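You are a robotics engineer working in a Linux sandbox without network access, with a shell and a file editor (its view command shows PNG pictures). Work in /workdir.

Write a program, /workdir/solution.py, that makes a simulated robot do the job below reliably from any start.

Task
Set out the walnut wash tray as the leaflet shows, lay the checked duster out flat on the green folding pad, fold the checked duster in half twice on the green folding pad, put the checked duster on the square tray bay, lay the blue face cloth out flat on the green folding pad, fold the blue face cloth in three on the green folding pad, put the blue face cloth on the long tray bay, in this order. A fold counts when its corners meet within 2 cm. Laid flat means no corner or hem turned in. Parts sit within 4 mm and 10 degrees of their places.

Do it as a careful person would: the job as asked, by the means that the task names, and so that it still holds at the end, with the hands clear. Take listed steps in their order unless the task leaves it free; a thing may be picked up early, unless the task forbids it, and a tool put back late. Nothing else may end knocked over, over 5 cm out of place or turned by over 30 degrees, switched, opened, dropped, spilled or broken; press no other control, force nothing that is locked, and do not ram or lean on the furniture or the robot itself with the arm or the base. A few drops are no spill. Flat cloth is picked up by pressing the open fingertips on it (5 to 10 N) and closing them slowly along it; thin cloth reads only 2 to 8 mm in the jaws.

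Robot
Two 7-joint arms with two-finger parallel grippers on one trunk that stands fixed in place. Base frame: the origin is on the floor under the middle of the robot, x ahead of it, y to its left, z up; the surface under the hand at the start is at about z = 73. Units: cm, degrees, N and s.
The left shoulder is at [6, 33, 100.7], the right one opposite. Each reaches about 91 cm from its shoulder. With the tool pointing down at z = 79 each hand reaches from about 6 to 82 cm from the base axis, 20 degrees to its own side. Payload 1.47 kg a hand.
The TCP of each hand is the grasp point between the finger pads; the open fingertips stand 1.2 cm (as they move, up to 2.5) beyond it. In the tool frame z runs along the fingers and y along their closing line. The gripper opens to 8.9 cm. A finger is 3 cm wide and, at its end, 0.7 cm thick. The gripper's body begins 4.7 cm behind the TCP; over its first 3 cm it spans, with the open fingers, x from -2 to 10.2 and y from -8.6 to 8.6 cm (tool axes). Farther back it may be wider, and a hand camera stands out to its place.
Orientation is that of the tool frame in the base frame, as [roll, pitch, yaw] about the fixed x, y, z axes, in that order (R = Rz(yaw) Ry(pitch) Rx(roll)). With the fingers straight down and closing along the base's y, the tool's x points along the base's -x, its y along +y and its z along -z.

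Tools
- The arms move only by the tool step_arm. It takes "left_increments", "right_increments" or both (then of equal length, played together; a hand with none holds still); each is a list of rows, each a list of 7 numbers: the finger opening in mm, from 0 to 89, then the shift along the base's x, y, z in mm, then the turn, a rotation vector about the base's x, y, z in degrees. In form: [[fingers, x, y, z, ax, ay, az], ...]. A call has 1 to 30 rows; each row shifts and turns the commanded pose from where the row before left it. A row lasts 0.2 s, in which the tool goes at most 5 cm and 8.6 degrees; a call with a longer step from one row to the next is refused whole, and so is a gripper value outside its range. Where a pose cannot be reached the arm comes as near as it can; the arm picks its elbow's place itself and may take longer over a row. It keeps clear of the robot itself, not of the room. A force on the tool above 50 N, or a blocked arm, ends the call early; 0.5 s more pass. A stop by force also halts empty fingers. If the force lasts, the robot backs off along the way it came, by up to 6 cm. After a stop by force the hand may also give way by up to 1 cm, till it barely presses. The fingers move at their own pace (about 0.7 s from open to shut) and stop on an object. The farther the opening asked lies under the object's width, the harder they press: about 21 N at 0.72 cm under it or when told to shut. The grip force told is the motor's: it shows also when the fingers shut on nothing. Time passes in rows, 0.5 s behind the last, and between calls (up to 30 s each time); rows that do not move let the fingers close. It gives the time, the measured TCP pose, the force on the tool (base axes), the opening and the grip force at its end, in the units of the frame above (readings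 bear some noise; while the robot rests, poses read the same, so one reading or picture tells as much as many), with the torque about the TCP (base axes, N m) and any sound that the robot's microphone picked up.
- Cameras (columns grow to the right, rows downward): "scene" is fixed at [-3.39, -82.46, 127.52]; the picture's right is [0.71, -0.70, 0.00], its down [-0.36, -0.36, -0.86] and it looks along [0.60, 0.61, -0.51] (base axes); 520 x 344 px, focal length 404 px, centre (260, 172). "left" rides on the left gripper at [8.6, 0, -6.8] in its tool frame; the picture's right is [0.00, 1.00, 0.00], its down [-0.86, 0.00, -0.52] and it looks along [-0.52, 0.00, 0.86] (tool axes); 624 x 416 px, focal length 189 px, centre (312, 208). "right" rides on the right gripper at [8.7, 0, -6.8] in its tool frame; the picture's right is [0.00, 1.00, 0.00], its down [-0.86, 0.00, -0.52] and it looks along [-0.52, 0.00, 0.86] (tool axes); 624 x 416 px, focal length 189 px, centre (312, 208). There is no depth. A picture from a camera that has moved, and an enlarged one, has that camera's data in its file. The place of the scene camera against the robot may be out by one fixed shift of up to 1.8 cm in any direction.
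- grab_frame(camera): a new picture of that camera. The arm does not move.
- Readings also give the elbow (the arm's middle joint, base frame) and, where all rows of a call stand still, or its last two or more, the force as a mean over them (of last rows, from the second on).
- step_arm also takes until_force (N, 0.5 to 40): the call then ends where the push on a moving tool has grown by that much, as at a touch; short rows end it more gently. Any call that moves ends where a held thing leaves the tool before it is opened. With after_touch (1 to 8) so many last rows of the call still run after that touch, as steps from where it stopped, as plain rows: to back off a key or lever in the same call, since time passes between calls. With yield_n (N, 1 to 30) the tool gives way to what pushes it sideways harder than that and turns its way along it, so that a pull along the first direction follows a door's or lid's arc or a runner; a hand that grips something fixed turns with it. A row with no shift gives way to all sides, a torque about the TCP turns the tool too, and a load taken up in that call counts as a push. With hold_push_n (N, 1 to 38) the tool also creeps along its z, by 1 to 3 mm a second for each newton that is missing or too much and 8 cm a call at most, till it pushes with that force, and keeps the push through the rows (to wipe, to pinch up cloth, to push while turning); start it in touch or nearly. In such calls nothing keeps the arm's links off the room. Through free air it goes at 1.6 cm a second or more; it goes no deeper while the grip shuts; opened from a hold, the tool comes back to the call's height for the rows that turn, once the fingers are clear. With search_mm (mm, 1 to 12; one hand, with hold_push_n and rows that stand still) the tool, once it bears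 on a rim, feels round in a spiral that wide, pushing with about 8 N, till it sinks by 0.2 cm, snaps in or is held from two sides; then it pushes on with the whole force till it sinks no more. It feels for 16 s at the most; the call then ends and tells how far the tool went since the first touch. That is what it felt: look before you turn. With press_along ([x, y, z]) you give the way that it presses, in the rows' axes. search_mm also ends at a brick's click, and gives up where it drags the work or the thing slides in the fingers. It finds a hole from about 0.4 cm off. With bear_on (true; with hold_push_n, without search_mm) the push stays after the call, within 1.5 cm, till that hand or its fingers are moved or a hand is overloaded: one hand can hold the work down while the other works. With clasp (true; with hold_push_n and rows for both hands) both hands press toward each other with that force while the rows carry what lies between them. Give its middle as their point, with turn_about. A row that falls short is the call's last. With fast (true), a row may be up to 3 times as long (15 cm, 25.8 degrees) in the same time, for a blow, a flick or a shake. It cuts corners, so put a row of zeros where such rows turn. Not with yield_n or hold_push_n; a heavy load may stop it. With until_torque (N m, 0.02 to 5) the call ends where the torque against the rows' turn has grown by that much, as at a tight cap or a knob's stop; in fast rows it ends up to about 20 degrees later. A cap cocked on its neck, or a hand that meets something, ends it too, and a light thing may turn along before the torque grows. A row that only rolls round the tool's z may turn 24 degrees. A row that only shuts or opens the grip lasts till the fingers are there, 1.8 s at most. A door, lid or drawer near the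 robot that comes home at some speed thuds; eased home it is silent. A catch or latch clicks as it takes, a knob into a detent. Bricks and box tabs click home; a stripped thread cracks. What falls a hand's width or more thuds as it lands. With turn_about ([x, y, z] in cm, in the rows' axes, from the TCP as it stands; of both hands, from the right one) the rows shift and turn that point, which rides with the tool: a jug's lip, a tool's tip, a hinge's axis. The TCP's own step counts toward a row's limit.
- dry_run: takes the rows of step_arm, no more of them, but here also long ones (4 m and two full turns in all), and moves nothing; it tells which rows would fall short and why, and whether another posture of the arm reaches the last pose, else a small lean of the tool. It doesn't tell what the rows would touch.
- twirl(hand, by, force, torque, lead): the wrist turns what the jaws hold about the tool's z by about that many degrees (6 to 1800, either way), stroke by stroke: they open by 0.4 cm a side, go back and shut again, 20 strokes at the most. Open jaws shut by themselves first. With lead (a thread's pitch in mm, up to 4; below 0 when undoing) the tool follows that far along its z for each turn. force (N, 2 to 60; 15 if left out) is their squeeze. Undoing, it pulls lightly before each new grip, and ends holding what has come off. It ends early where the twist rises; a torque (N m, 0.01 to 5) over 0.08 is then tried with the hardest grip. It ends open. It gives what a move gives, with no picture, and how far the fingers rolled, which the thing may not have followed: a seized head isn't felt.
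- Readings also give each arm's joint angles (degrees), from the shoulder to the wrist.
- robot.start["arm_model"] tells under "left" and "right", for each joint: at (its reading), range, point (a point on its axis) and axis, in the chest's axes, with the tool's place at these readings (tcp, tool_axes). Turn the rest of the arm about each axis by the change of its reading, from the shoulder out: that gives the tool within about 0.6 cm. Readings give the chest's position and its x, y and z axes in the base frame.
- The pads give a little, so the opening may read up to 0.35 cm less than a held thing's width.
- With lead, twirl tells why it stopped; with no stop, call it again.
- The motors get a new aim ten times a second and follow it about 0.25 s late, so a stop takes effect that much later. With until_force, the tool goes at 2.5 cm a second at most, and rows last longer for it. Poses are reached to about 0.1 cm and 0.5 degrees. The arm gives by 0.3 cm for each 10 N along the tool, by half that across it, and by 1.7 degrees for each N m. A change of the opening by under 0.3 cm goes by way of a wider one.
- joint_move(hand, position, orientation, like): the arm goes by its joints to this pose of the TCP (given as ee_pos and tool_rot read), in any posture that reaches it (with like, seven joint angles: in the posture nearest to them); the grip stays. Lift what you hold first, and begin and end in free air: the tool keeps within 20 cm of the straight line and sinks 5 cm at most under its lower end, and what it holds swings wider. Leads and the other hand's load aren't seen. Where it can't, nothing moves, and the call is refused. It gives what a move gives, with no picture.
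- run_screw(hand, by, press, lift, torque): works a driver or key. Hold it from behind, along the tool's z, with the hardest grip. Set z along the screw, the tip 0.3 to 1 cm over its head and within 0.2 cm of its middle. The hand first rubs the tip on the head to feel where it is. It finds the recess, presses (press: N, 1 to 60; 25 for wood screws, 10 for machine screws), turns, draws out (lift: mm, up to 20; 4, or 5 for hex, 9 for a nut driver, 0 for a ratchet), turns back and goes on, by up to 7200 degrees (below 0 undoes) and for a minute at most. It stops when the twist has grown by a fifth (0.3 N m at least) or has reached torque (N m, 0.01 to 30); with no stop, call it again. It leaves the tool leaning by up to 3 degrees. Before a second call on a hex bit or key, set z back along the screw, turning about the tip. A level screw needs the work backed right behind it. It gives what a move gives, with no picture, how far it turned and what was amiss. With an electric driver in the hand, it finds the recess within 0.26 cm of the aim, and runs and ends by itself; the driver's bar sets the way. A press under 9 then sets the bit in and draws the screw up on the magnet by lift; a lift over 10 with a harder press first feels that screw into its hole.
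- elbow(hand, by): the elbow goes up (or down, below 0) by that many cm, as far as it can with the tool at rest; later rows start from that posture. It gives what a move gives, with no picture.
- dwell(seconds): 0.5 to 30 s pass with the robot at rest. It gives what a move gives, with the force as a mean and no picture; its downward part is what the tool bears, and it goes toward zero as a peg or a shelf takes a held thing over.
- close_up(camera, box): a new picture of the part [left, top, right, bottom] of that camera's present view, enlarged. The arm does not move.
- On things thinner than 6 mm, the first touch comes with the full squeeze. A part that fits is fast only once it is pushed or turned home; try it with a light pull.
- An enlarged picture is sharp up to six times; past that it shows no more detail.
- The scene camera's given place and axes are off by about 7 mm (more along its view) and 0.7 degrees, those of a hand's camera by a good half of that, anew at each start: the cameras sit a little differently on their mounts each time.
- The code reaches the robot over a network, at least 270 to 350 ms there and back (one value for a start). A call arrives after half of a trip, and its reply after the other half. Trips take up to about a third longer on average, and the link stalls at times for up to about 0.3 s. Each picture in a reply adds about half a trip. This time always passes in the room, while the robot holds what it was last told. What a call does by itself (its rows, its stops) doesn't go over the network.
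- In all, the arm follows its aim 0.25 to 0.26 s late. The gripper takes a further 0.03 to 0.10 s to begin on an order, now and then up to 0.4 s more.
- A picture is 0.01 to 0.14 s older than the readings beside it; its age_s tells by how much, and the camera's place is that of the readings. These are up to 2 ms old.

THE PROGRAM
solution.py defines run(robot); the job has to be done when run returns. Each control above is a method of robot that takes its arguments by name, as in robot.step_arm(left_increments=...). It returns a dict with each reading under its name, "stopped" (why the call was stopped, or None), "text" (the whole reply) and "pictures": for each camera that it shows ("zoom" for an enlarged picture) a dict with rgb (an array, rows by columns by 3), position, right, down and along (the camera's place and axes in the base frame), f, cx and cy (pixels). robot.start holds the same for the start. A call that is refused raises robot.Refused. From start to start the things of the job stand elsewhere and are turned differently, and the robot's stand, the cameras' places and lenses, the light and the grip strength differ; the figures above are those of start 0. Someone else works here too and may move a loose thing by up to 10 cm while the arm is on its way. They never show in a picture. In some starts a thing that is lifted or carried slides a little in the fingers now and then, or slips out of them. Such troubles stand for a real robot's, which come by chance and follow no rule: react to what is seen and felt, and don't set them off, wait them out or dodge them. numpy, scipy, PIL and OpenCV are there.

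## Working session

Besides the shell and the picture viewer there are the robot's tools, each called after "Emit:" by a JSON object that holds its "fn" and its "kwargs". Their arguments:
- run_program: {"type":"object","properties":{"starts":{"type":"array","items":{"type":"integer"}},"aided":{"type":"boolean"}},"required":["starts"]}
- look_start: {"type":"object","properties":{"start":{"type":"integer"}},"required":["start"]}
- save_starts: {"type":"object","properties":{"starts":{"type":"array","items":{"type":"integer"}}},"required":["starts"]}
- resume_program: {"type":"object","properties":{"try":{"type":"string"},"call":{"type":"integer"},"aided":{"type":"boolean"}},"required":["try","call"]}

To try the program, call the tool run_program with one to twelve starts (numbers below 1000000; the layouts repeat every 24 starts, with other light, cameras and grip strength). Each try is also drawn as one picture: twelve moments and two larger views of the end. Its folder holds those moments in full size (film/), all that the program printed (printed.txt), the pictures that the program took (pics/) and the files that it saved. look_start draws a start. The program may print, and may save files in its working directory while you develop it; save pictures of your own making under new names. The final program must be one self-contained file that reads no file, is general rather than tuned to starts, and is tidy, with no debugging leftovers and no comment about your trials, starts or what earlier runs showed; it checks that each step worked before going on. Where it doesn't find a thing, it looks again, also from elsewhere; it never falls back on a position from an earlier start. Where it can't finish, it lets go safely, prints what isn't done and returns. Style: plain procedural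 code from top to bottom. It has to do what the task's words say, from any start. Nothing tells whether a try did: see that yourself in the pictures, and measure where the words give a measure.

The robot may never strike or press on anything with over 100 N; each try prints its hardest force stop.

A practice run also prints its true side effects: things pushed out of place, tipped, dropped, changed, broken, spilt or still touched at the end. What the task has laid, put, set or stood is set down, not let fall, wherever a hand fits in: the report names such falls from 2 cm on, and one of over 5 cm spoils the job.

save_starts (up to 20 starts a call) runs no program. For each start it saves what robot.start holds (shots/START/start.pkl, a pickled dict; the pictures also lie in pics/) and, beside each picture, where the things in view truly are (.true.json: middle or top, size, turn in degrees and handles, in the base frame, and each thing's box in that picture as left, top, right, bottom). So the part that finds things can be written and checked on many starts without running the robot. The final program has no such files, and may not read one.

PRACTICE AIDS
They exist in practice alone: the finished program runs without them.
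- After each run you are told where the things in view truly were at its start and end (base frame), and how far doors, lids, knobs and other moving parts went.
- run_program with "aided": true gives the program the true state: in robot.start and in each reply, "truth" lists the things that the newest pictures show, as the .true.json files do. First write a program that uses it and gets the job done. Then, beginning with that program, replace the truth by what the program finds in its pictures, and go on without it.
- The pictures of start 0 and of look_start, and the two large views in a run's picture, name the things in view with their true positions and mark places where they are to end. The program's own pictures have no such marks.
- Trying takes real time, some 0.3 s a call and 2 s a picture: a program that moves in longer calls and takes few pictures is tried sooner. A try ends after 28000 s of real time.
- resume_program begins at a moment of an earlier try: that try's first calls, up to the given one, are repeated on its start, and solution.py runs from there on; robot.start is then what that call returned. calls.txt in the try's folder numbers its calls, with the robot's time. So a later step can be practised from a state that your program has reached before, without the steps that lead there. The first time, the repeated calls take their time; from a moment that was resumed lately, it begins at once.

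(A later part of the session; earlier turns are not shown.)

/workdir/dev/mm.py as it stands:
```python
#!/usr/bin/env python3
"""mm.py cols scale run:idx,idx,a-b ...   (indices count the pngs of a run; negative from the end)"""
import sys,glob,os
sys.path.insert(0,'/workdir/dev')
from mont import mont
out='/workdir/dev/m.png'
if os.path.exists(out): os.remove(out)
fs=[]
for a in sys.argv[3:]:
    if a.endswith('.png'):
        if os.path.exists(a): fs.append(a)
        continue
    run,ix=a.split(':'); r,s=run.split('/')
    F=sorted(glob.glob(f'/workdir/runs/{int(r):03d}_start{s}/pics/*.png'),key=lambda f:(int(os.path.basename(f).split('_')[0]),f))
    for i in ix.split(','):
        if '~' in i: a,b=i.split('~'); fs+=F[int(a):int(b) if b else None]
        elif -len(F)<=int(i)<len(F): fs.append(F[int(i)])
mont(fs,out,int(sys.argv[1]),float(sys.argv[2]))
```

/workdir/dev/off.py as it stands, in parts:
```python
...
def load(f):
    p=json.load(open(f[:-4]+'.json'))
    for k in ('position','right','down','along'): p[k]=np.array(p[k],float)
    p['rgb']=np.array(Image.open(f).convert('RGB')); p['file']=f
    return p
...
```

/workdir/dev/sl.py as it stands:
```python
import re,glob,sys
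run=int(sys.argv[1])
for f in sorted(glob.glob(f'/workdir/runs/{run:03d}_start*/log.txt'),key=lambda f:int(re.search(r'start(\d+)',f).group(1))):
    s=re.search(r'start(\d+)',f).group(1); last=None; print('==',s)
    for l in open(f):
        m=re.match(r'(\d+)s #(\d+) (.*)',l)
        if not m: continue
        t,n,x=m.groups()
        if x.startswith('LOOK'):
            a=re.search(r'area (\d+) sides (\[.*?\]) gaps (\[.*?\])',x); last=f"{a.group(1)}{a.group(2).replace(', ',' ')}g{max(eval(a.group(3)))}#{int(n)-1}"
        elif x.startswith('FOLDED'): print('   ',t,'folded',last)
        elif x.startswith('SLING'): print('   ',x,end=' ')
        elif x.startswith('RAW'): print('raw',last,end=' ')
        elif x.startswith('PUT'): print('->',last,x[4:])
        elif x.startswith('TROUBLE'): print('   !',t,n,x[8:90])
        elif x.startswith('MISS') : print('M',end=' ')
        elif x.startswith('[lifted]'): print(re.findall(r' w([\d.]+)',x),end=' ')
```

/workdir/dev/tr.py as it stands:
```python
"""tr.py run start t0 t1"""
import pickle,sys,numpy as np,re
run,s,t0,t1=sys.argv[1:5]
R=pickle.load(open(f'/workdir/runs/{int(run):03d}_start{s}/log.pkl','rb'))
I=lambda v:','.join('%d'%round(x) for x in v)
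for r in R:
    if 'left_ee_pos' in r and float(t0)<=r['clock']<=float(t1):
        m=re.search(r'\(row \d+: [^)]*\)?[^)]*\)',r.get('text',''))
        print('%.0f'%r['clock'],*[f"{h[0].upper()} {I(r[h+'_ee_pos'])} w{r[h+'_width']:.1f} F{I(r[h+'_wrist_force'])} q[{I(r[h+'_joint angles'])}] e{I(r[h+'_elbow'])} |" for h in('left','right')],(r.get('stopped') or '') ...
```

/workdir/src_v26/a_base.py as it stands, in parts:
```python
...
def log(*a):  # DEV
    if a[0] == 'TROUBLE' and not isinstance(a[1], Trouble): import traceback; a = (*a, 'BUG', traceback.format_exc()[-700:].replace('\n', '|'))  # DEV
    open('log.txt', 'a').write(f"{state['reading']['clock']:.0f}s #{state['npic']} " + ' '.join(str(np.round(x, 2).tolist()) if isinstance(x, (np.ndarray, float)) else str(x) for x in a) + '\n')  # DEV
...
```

View /workdir/dev/m.png

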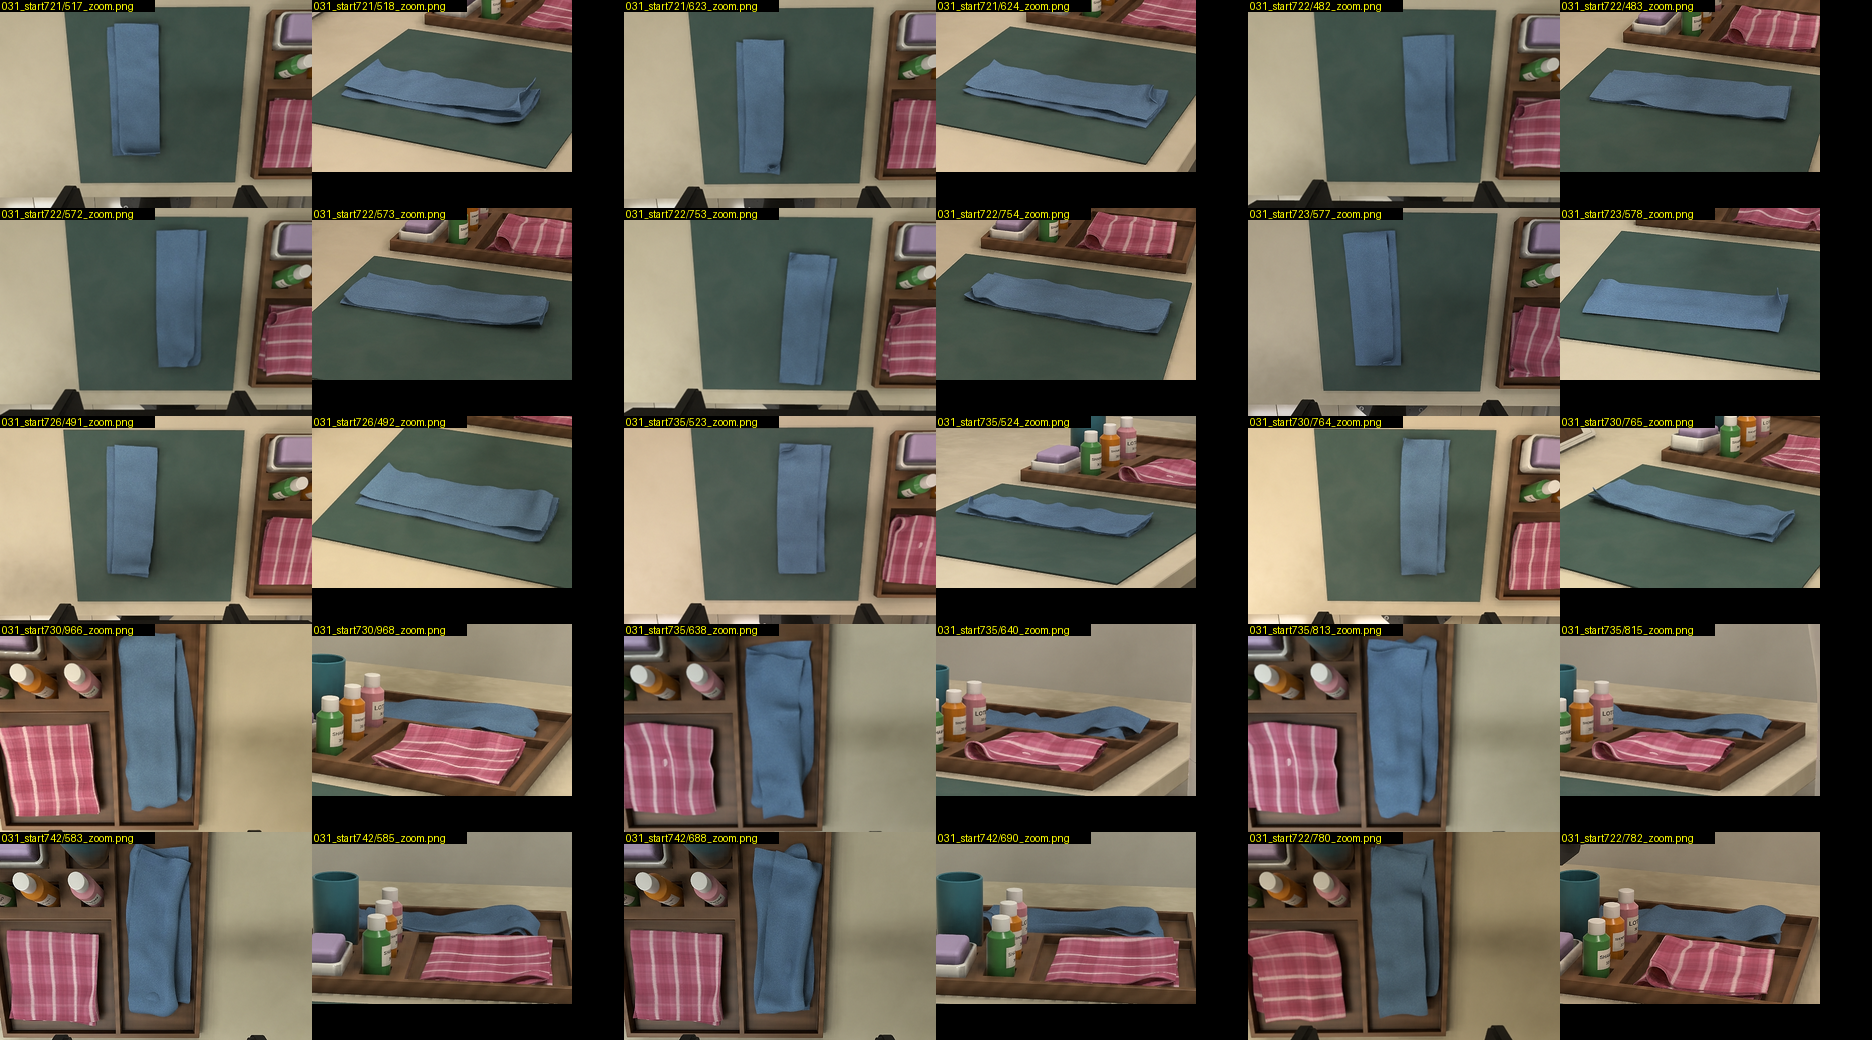

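```bash
cd /workdir && python3 dev/sm.py 28 | grep -E '^[0-9]|FOLD-b' | sed -E 's/^([0-9]+) .*/\1/' | grep -E '^[0-9]|PUT' | cut -c1-150; sed -n '/^def sling_into_long_bay/,$p' src_v25/c_cloth.py; python3 dev/sl.py 30 | cut -c1-120 | grep -v '!' ; python3 dev/mm.py 8 0.4 31/721:126,127 31/722:153,154 31/723:147,148 31/725:196,197 31/730:221,222 31/735:190,191 31/738:175,176 31/742:131,132
```

```text
480
      1244s FOLD-b [13.8 13.6] 214[8.2 25.3 8.7 25.5]g0.7#105 u=-0.52 PUT 195[24.1 8.6 23.2 8.1]g1.4#112 u,o,s=-0.46,2.58,1.9 198 H 489 V 513 R 572 s 
      1569s FOLD-b [13.7 13.8] 205[8.0 25.6 8.2 24.8]g0.3#128 u=-0.73 PUT 188[24.4 7.8 24.4 7.8]g1.0#133 u,o,s=-0.51,2.07,1.9 193 H 496 V M !the left 
      2311s FOLD-b [14.3 14.0] 210[24.9 8.7 25.3 8.3]g0.7#181 u=-0.47 PUT 204[25.6 8.4 22.6 9.5]g2.3#186 u,o,s=0.43,2.53,2.2 END2424 rt=5883
488
      1196s FOLD-b [14.1 14.2] 223[9.0 24.9 8.9 25.4]g0.6#101 u=-0.18 PUT 193[8.3 23.7 8.8 22.0]g1.0#106 u,o,s=-0.04,-1.7,0.0 END1303 rt=2591
489
      1433s FOLD-b [13.3 13.3] 219[26.2 9.0 26.5 7.9]g0.5#134 u=-0.18 PUT 183[7.3 24.6 8.4 22.1]g1.0#139 u,o,s=-0.12,-1.99,0.0 END1550 rt=3019
491
      1438s FOLD-b [13.6 14.1] 219[8.7 24.9 9.0 25.2]g0.7#118 u=-0.15 PUT 186[7.8 24.0 8.8 21.6]g1.2#123 u,o,s=0.41,-1.99,0.0 190 H !no corner was cau
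      1893s FOLD-b [13.5 13.4] 202[7.8 25.4 7.7 26.9]g0.6#156 u=-0.43 PUT 189[8.1 23.4 7.9 24.4]g1.0#161 u,o,s=-0.53,-2.27,0.0 END2011 rt=4710
492
      1231s FOLD-b [13.3 13.1] 206[26.1 8.3 26.1 7.5]g0.4#104 u=-0.2 PUT 200[8.2 25.9 8.6 23.0]g1.2#109 u,o,s=-0.65,-2.39,0.0 END1344 rt=2605
493
      1572s FOLD-b [14.8 14.2] 223[9.2 25.2 8.7 24.7]g0.3#131 u=0.03 PUT 202[9.7 22.9 8.7 21.4]g1.4#136 u,o,s=0.61,-1.02,0.0 208 H 516 V 573 s 615 !th
      1864s FOLD-b [13.9 14.0] 207[25.5 8.0 24.9 8.4]g0.3#152 u=-0.71 PUT 190[9.0 24.0 7.6 23.2]g1.9#157 u,o,s=0.05,-2.03,0.0 END1978 rt=4484
494
      1414s FOLD-b [13.4 13.2] 206[7.8 26.0 8.0 26.0]g0.3#123 u=-0.54 PUT 214[8.3 26.5 9.5 23.5]g1.9#128 u,o,s=-0.02,-1.93,0.0 END1529 rt=3248
497
      1200s FOLD-b [13.9 13.8] 215[24.7 8.8 25.3 8.7]g0.8#99 u=-0.44 PUT 189[8.3 24.8 9.2 20.5]g1.9#104 u,o,s=1.52,-1.25,0.0 193 H 521 V M 531 R 531 V
      1548s FOLD-b [13.9 13.9] 214[25.0 9.0 25.1 8.2]g0.5#121 u=-0.25 PUT 189[5.8 23.3 11.0 22.3]g2.8#126 u,o,s=1.2,-0.97,0.0 192 H 279 H 545 V 600 s 
      1943s FOLD-b [13.0 13.3] 207[26.4 8.2 25.7 7.7]g0.3#150 u=-0.42 PUT 187[8.1 24.7 8.0 22.3]g1.5#155 u,o,s=-0.25,-1.15,0.0 END2063 rt=4688
499
      1322s FOLD-b [13.0 12.9] 205[7.6 25.9 8.0 26.7]g0.7#107 u=-0.3 PUT 188[7.7 23.3 8.1 24.4]g0.9#112 u,o,s=-0.49,-1.77,0.0 END1437 rt=2615
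500
      1997s FOLD-b [14.0 13.6] 206[25.4 8.4 25.1 8.0]g0.4#156 u=-0.71 PUT 191[23.9 7.3 22.1 9.7]g2.4#161 u,o,s=0.55,-1.11,0.0 196 H 522 V 454 H 465 R 
      2466s FOLD-b [14.2 13.5] 210[8.4 24.9 8.3 25.4]g0.4#188 u=-0.8 PUT 180[8.4 22.8 8.2 21.4]g1.4#193 u,o,s=0.56,-1.18,0.0 184 H 540 V 586 s 612 !th
      3008s FOLD-b [14.1 14.1] 209[8.2 25.2 8.7 25.2]g1.0#222 u=-0.33 PUT 181[7.4 23.0 8.6 22.4]g1.8#227 u,o,s=-0.14,-0.14,0.0 END3121 rt=7392
501
      1646s FOLD-b [12.9 13.1] 203[26.6 7.7 25.7 8.0]g1.0#126 u=-0.29 PUT 189[8.1 25.2 7.7 23.6]g0.8#131 u,o,s=-0.55,-2.11,0.0 END1763 rt=3458
503
      1177s FOLD-b [13.1 13.2] 206[26.3 7.9 26.0 7.9]g0.2#105 u=-0.56 PUT 191[9.0 24.7 7.5 22.5]g1.7#110 u,o,s=-0.23,-2.02,0.0 END1294 rt=2502
def sling_into_long_bay(cloth, line):
    """The hands take the strip by its two ends and carry it sagging between them. Returns by how much the left one stays short of the bay."""
    edges, bite = {h: hem_facing(quadrangle(line), -SIDE[h] * AHEAD) for h in HANDS}, 5.4
    spots = [ends.mean(0) - bite * normal for ends, normal in edges.values()]
    middle, span, angle = np.mean(spots, 0), norm(spots[1] - spots[0]), heading(spots[1] - spots[0])
    sag, slack = 0.19 * span + 1.5, 0.88 * span
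    gap = state['pad'][1] - PAD_HALF - state['tray'][1] - TRAY_HALF
    if plan_sling(span)[-1] > 0 and gap > 1:
        nudge_tray(min(gap - 0.3, 3))
    end, turn, lean, aside, swing = plan_sling(span)
    pinch(lambda height: facing(middle, height, span, angle, dict.fromkeys(HANDS, 0), aside, 0), 10 * bite + 14,
          {h: normal for h, (_, normal) in edges.items()}, 0.2, 10)

    def pose(part, height, apart):
        return facing(middle + part * (end - middle), height, apart, angle + part * (turn - angle),
                      {h: lean[h] + 2.5 * max(16 - min(apart, span), 0) for h in HANDS}, aside, 32 * part)

    move({**pose(0, sag, slack), 'step': 1.2}, {**pose(0, 14 + sag, slack), 'step': 2.5})
    view(13); tell('lifted')  # DEV
    if not holds_cloth(*HANDS):
        raise Trouble('the %s was not caught' % cloth)
    move(*[{**pose(part, 14 + sag, slack), 'step': 2.5} for part in (0.3, 0.6, 0.8, 1)])
    move({**pose(1, sag + 1, slack), 'step': 2}, {**pose(1, 0.6 * sag + 1, 0.35 * slack + 0.65 * span), 'step': 1}, {**pose(1, 1.4, span + 0.5), 'step': 1})
    move({**with_grip(pose(1, 1.7, span + 5), 40), 'rows': 6, 'ease': True}, {**pose(1, 2.7, span + 8), 'step': 0.7}, {**pose(1, 5.5, span + 8), 'step': 2})
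    move({'right': goal(place('right') + [0, -10, 16])})
    move({'left': goal(place('left') + [2, 12, 8])}, {'left': goal(at(work_place() - 6 * LEFT, 98), lean=(0, 0))}, {'left': park('left')})
    return swing
== 3
    337 folded 204[25.6 8.0 24.4 8.4]g0.3#29
    SLING pad (9, 2.4) ['0.66', '0.57'] -> 207[8.7 24.5 8.3 24.4]g1.0#34 -0.34
    SLING pad (16, 1.9) ['0.5', '0.52'] -> 203[9.3 24.9 7.9 23.5]g1.5#39 0.17
    SLING pad (3.5, 2.4) ['0.64', '0.48'] -> 166[20.8 17.9 12.1 5.7]g3.2#45 4.74
== 4
    240 folded 228[25.2 8.8 24.6 9.6]g0.5#25
    SLING pad (16, 1.9) ['0.57', '0.63'] -> 201[10.4 23.7 8.1 21.7]g1.6#30 1.25
== 6
    327 folded 215[26.0 8.3 26.5 8.2]g1.2#29
    SLING pad (9, 2.4) ['0.51', '0.3'] -> 234[9.3 26.5 9.0 25.0]g0.9#34 0.1
    SLING pad (16, 1.9) ['0.44', '1.04'] -> 234[10.1 25.0 8.9 25.3]g1.7#39 0.85
    SLING pad (3.5, 2.4) ['0.49', '0.41'] -> 190[13.2 17.4 14.2 13.0]g3.0#44 8.37
== 7
    215 folded 226[25.7 8.6 26.1 8.8]g0.3#24
    SLING pad (3.5, 2.4) ['0.72', '0.8'] -> 204[8.9 25.2 8.3 22.6]g1.2#29 -0.04
    SLING pad (9, 2.4) ['0.64', '0.79'] -> 200[8.6 25.1 8.4 22.9]g1.1#34 -0.21
    SLING pad (16, 1.9) ['0.48', '1.22'] -> 216[10.4 25.9 8.3 22.2]g2.7#39 1.41
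    SLING bay (3.5, 2.4) ['0.39', '0.53'] -> 204[24.8 7.3 23.7 9.7]g1.9#46 0.57 0.55 [-1.58, -8.3]
== 9
    313 folded 231[25.4 9.1 24.6 9.4]g0.5#27
    SLING pad (16, 1.9) ['0.63', '0.46'] -> 217[10.1 23.4 8.2 24.4]g0.8#32 0.94
    SLING pad (3.5, 2.4) ['0.66', '0.53'] -> 225[10.1 23.5 8.7 24.5]g0.4#37 0.86
    SLING pad (9, 2.4) ['1.2', '1.12'] -> 205[10.0 23.8 9.0 21.1]g1.9#42 1.46
    SLING bay (16, 1.9) ['0.57', '0.8'] -> 183[24.4 9.9 19.2 8.7]g2.5#49 3.38 0.27 [-0.87, -8.39]
== 10
    306 folded 205[26.0 8.3 26.1 7.5]g0.4#27
    SLING pad (9, 2.4) ['0.68', '1.15'] -> 218[9.4 25.9 8.0 24.2]g1.3#32 0.22
    SLING pad (16, 1.9) ['0.67', '1.0'] -> 209[10.0 24.8 7.9 22.2]g2.1#37 0.84
    SLING pad (3.5, 2.4) ['0.63', '0.83'] -> 203[23.9 7.9 24.5 8.8]g1.0#42 -0.34
    SLING bay (9, 2.4) ['0.5', '0.63'] -> 203[23.4 7.4 23.1 9.9]g1.3#49 0.68 1.35 [-0.27, -8.32]
== 12
    455 folded 237[9.4 25.4 9.7 24.5]g0.6#44
    SLING pad (3.5, 2.4) ['0.64', '0.6'] -> 225[9.6 21.9 9.8 24.3]g0.4#49 0.67
    SLING pad (9, 2.4) ['0.6', '0.61'] -> 226[22.1 9.4 23.8 11.0]g1.3#54 1.77
    SLING bay (16, 1.9) ['0.71', '0.46'] -> 206[22.5 10.1 20.8 9.8]g2.5#61 1.78 1.07 [-0.96, -10.35]
== 13
    310 folded 231[25.1 9.0 25.2 9.4]g0.2#27
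    SLING pad (9, 2.4) ['0.48', '1.12'] -> 236[10.3 24.1 9.2 25.4]g1.6#32 1.15
    SLING bay (16, 1.9) ['0.41', '0.91'] -> 236[22.8 12.9 23.6 8.5]g3.5#39 3.71 2.6 [-0.53, -10.94]
== 15
    220 folded 214[7.9 26.0 8.4 26.4]g0.5#24
    SLING pad (16, 1.9) ['0.67', '0.92'] -> 210[7.8 25.2 9.2 24.7]g1.1#29 -0.01
    SLING pad (3.5, 2.4) ['0.57', '0.85'] -> 207[7.7 25.5 8.8 24.7]g0.9#34 -0.36
    SLING pad (9, 2.4) ['0.56', '0.61'] -> 224[10.0 26.7 7.9 25.0]g2.4#39 1.05
    SLING bay (16, 1.9) ['0.49', '1.18'] -> 216[25.1 8.2 24.6 9.6]g1.3#46 0.41 -0.31 [-0.34, -8.77]
== 17
    341 folded 222[8.3 25.6 9.3 25.0]g0.7#33
    SLING pad (16, 1.9) ['0.49', '0.4'] -> 206[8.2 24.8 8.7 24.3]g0.7#38 -0.47
    SLING pad (3.5, 2.4) ['0.38', '0.61'] -> 217[8.6 24.6 8.7 25.9]g0.9#43 -0.4
    SLING pad (9, 2.4) ['0.4', '0.49'] -> 230[23.2 9.7 25.4 9.5]g0.8#48 0.55
    SLING bay (16, 1.9) ['0.38', '0.48'] -> 204[9.0 21.8 9.1 22.9]g0.4#55 0.83 0.51 [-1.04, -7.73]
== 20
M     308 folded 223[25.2 8.7 24.7 9.2]g0.6#27
    SLING pad (3.5, 2.4) ['0.55', '0.53'] -> 215[23.0 7.9 24.6 10.3]g1.1#32 1.13
    SLING bay (9, 2.4) ['0.55', '1.14'] -> 223[23.5 8.0 23.8 11.0]g1.2#39 1.77 1.37 [-1.59, -7.65]
== 24
    280 folded 203[7.7 25.8 8.0 26.0]g0.4#26
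    SLING pad (16, 1.9) ['0.77', '0.84'] -> 217[26.0 8.4 23.7 9.6]g1.6#31 0.38
```

View /workdir/dev/m.png

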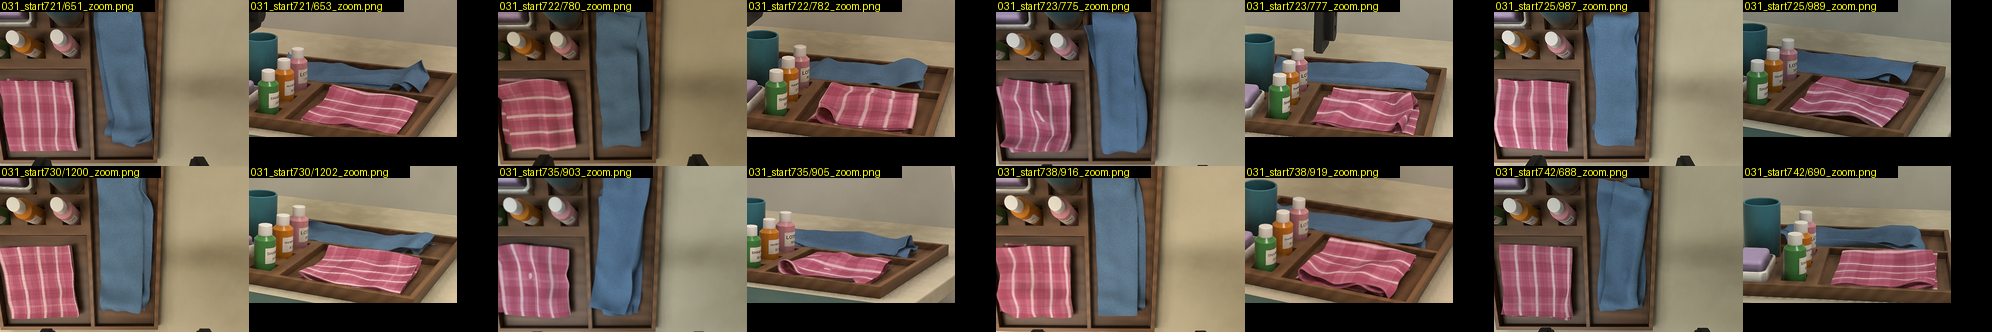

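```bash
cd /workdir && python3 - <<'EOF'
import glob,re,numpy as np
H=[];T=[]
for f in glob.glob('runs/02[5-8]_*/log.txt')+glob.glob('runs/031_*/log.txt'):
    L=open(f).read().split('\n'); rim=None; last=None; name=None
    for l in L:
        m=re.search(r' (rim|peck|search|home) (\[.*\])',l)
        if m:
            z=eval(m.group(2))[2]
            if m.group(1)=='rim': rim=max(z,1.1)
            if m.group(1)=='peck': rim=max(rim,z)
            last=(m.group(1),z)
        elif last: H.append((round(last[1]-(rim-1.2),2),last[0],name,round(rim,2),f[5:17])); last=None
        m=re.search(r' part (\w+)',l)
        if m: name=m.group(1)
        m=re.search(r' tip .* len ([\d.]+)',l)
        if m: T.append(float(m.group(1)))
H.sort(); print(len(H),H[-14:]); print(np.sort(T)[:25].round(1),len(T))
EOF
grep -B3 -m1 'did not get' runs/031_start727/log.txt | cut -c1-250; grep -B3 -m1 'did not get' runs/031_start738/log.txt | cut -c1-250; python3 dev/tr.py 31 738 858 900 | cut -c1-215; python3 dev/tr.py 31 738 1166 1206 | cut -c1-100; grep -B2 -m1 'stopped in row 9' runs/031_start721/log.txt | cut -c1-150
```

```text
215 [(0.1, 'peck', 'teal', 1.14, '031_start721'), (0.13, 'home', 'pink', 1.21, '028_start503'), (0.14, 'peck', 'orange', 1.21, '026_start255'), (0.15, 'home', 'green', 1.21, '031_start723'), (0.15, 'home', 'green', 1.22, '026_start250'), (0.15, 'home', 'orange', 1.19, '026_start262'), (0.16, 'home', 'green', 1.21, '031_start720'), (0.16, 'home', 'green', 1.22, '031_start730'), (0.16, 'search', 'white', 1.22, '028_start501'), (0.21, 'peck', 'orange', 1.18, '026_start242'), (0.39, 'home', 'teal', 1.19, '028_start488'), (0.45, 'home', 'white', 1.24, '031_start730'), (0.68, 'home', 'white', 1.25, '028_start499'), (1.17, 'peck', 'white', 1.5, '026_start250')]
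[11.  12.1 12.2 13.7 14.1 14.2 15.1 15.7 16.2 16.4 16.4 16.5 17.  17.1
 17.2 17.3 17.3 17.5 17.5 17.7 17.7 17.8 17.9 18.1 18.2] 525
1397s #108 early row 4 (row 4: joint 1 at its end (1 is at the shoulder); short by 0.5 cm and 6.0 degrees)
1398s #108 early row 1 (row 1: joint 1 at its end (1 is at the shoulder); short by 0.6 cm and 7.0 degrees)
1398s #108 short left [43.5, -1.18, 77.02, 180.0, 0.0, 40.0, 0.0] [43.52, 0.0, 77.52] [180.08, -0.14, 26.0] [175.3, -83.5, -92.2, 94.4, -83.9, 113.2, 89.4]
1398s #108 TROUBLE the left hand did not get there
901s #76 early row 4 (row 4: joint 1 at its end (1 is at the shoulder); short by 0.5 cm and 6.0 degrees)
902s #76 early row 1 (row 1: joint 1 at its end (1 is at the shoulder); short by 0.5 cm and 7.0 degrees)
902s #76 short left [43.5, -1.04, 77.02, 180.0, 0.0, 40.0, 0.0] [43.45, 0.09, 77.47] [179.83, -0.23, 26.3] [175.4, -82.7, -93.1, 94.4, -82.9, 112.7, 89.2]
902s #76 TROUBLE the left hand did not get there
858 L 38,4,102 w8.9 F0,0,0 q[64,-19,-12,132,-24,57,63] e5,38,130 | R 40,-30,104 w8.9 F0,0,0 q[39,-31,-27,131,-13,78,109] e-1,-42,128 |  
863 L 45,11,93 w4.8 F1,0,1 q[48,-2,-18,127,-1,55,120] e10,31,130 | R 45,-4,93 w4.8 F0,0,-1 q[50,5,-13,117,1,58,127] e12,-28,129 |  
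865 L 45,12,76 w4.8 F0,0,-1 q[48,18,-18,133,11,30,110] e17,24,127 | R 45,-3,77 w4.8 F0,0,0 q[52,23,-14,124,11,33,120] e17,-21,126 |  
875 L 45,11,76 w0.2 F-1,1,8 q[48,19,-18,134,12,29,110] e17,24,127 | R 45,-4,76 w0.3 F1,0,7 q[51,24,-14,125,11,32,119] e18,-21,125 |  
877 L 45,11,89 w0.2 F-1,-2,0 q[50,1,-21,129,0,50,118] e11,30,130 | R 44,-4,89 w0.3 F0,3,-1 q[54,8,-17,121,3,52,126] e13,-27,129 |  
882 L 40,11,88 w0.2 F0,-2,-1 q[52,-4,-20,138,-2,46,124] e9,32,130 | R 41,-4,87 w0.3 F-1,2,1 q[56,4,-16,129,1,48,129] e11,-28,129 |  
888 L 43,21,92 w0.2 F0,-1,0 q[75,-39,-73,145,2,45,3] e7,51,124 | R 42,15,92 w0.3 F0,0,-1 q[48,14,1,118,58,30,2] e14,-24,128 |  
891 L 43,8,78 w0.2 F2,1,1 q[132,-41,-113,146,8,8,2] e24,45,121 | R 42,1,78 w0.3 F0,0,0 q[38,19,-2,132,85,32,-40] e18,-24,127 |  
892 L 44,6,77 w0.2 F0,0,1 q[137,-42,-115,144,8,6,3] e25,44,121 | R 42,-1,76 w0.3 F1,0,0 q[36,20,-2,134,88,32,-47] e18,-24,126 |  
898 L 44,6,77 w0.2 F0,0,0 q[137,-42,-115,144,8,6,3] e25,44,121 | R 40,-30,104 w8.8 F0,0,0 q[3,-27,2,131,1,77,94] e-3,-33,129 |  
900 L 44,2,78 w0.2 F-1,0,0 q[175,-28,-135,123,-31,40,61] e24,31,125 | R 40,-29,104 w8.8 F0,0,-1 q[3,-27,2,131,1,77,95] e-3,-33,129 |  
1166 L 38,4,102 w8.9 F1,1,0 q[33,-19,14,132,-12,54,53] e1,35,130 | R 40,-30,104 w8.9 F-1,0,-1 q[12,-
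1171 L 45,11,93 w4.8 F0,-1,-1 q[18,-1,12,125,0,56,120] e10,31,130 | R 46,-4,93 w4.8 F-1,0,1 q[22,7,1
1173 L 45,11,77 w4.8 F1,0,2 q[19,18,10,133,-6,30,124] e19,27,127 | R 46,-4,76 w4.8 F1,0,0 q[24,24,11
1182 L 45,11,76 w0.2 F-2,0,10 q[19,18,10,133,-6,28,124] e19,27,127 | R 46,-4,76 w0.2 F0,-1,9 q[25,24
1184 L 45,11,89 w0.2 F0,-4,0 q[18,2,11,128,0,51,121] e11,30,130 | R 45,-4,89 w0.2 F-1,3,-1 q[24,9,13
1190 L 41,11,88 w0.2 F-1,-4,0 q[18,-4,14,138,1,46,121] e8,31,130 | R 41,-4,87 w0.2 F0,3,0 q[25,4,15,
1197 L 43,22,92 w0.2 F0,0,0 q[30,-12,-31,142,41,56,-26] e6,36,130 | R 42,15,92 w0.2 F0,0,0 q[19,16,3
1200 L 43,8,78 w0.2 F-1,0,0 q[44,17,-21,138,82,42,-48] e17,25,127 | R 42,1,78 w0.2 F0,0,0 q[-3,24,42
1201 L 43,6,77 w0.2 F1,0,-1 q[45,18,-20,136,84,40,-47] e17,25,127 | R 42,-1,76 w0.2 F0,0,0 q[-5,26,4
888s #83 [pinched] rt=1268 L[63.83, 26.34, 76.16] w0.7 R[40.03, -34.41, 103.98] w8.88
903s #86 tip [39.23, 9.15, 111.27] len 15.1
906s #86 TROUBLE stopped in row 9 (left hand): the force on the tool passed its limit at 52 N (the readings are from after the stop) (hand on the othe
```

```bash
cd /workdir && python3 - <<'EOF'
import glob,re,pickle,numpy as np
rows=[]
for d in glob.glob('runs/028_*')+glob.glob('runs/031_*'):
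    R=[r for r in pickle.load(open(d+'/log.pkl','rb')) if 'left_ee_pos' in r]
    for t in re.findall(r'(\d+)s #\d+ FOLD checked',open(d+'/log.txt').read()):
        S=[r for r in R if int(t)<r['clock']<int(t)+65]
        i=next(i for i,r in enumerate(S) if r['left_width']<1 and r['right_width']<1)
        y=(S[i]['left_ee_pos'][1]+S[i]['right_ee_pos'][1])/2
        for h in('left','right'):
            Q=np.array([r[h+'_joint angles'] for r in S[i:] if r[h+'_width']<1])
            rows.append((round(Q[0,2]),h[0],round(y),round(Q[:,2].min()),round(Q[:,2].max()),round(abs(Q[:,4]).max())))
rows.sort(); print(rows)
EOF
```

```text
[(-18, 'l', 4, -135, -18, 83), (-14, 'l', 4, -135, -14, 84), (-14, 'r', 3, -17, 2, 87), (-14, 'r', 4, -17, 1, 88), (-12, 'l', -10, -15, 34, 63), (-12, 'l', -3, -14, -1, 87), (-10, 'r', -6, -139, -7, 83), (-9, 'l', -7, -11, 17, 85), (-9, 'r', -1, -45, -8, 82), (-7, 'l', -6, -8, 19, 85), (-7, 'l', 8, -141, -4, 87), (-7, 'r', 8, -8, 36, 64), (-6, 'r', 4, -7, 12, 86), (-5, 'r', 3, -7, 20, 74), (-5, 'r', 4, -6, 14, 86), (-4, 'l', -12, -5, 47, 44), (-4, 'l', -7, -5, 24, 83), (-3, 'r', -7, -61, 1, 87), (-1, 'r', -6, -56, 2, 87), (-1, 'r', 4, -1, 17, 84), (-1, 'r', 8, -2, 41, 77), (0, 'r', 8, 0, 42, 76), (1, 'r', -2, -35, 2, 79), (2, 'r', -12, -36, 4, 73), (3, 'l', -6, 3, 40, 76), (5, 'l', 3, -42, 9, 85), (5, 'l', 4, -40, 11, 85), (5, 'r', -1, -30, 8, 76), (6, 'l', 3, -42, 10, 84), (6, 'r', -11, -31, 9, 70), (6, 'r', -2, -43, 10, 87), (7, 'l', -1, 7, 35, 65), (7, 'l', 3, -30, 10, 76), (7, 'r', -3, -41, 12, 86), (7, 'r', 3, 7, 32, 81), (9, 'l', -6, 9, 55, 60), (9, 'r', -6, -38, 14, 81), (10, 'l', -2, 10, 42, 60), (10, 'l', -1, 10, 43, 60), (10, 'l', -1, 10, 44, 58), (10, 'l', 4, -38, 14, 84), (11, 'r', 4, 11, 42, 76), (12, 'l', -11, 12, 52, 11), (12, 'r',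 9, 12, 58, 36), (13, 'r', -7, -36, 18, 82), (13, 'r', -1, -24, 17, 74), (14, 'l', 4, -31, 20, 82), (14, 'r', -7, -31, 19, 80), (14, 'r', 4, 14, 48, 72), (15, 'l', 3, -30, 21, 82), (15, 'r', -10, -23, 17, 69), (16, 'r', 3, 16, 55, 63), (18, 'l', -1, 18, 42, 75), (20, 'l', -7, 20, 60, 26), (20, 'l', -2, 20, 44, 74), (20, 'l', 8, -23, 26, 77), (21, 'l', 8, -17, 26, 68), (22, 'l', 4, -24, 29, 80), (22, 'r', -1, -24, 29, 82), (24, 'l', -2, 24, 54, 67), (26, 'l', -7, 26, 59, 20), (28, 'r', -7, -18, 36, 78), (30, 'r', -2, -18, 38, 80), (36, 'l', 9, -11, 43, 75)]
```

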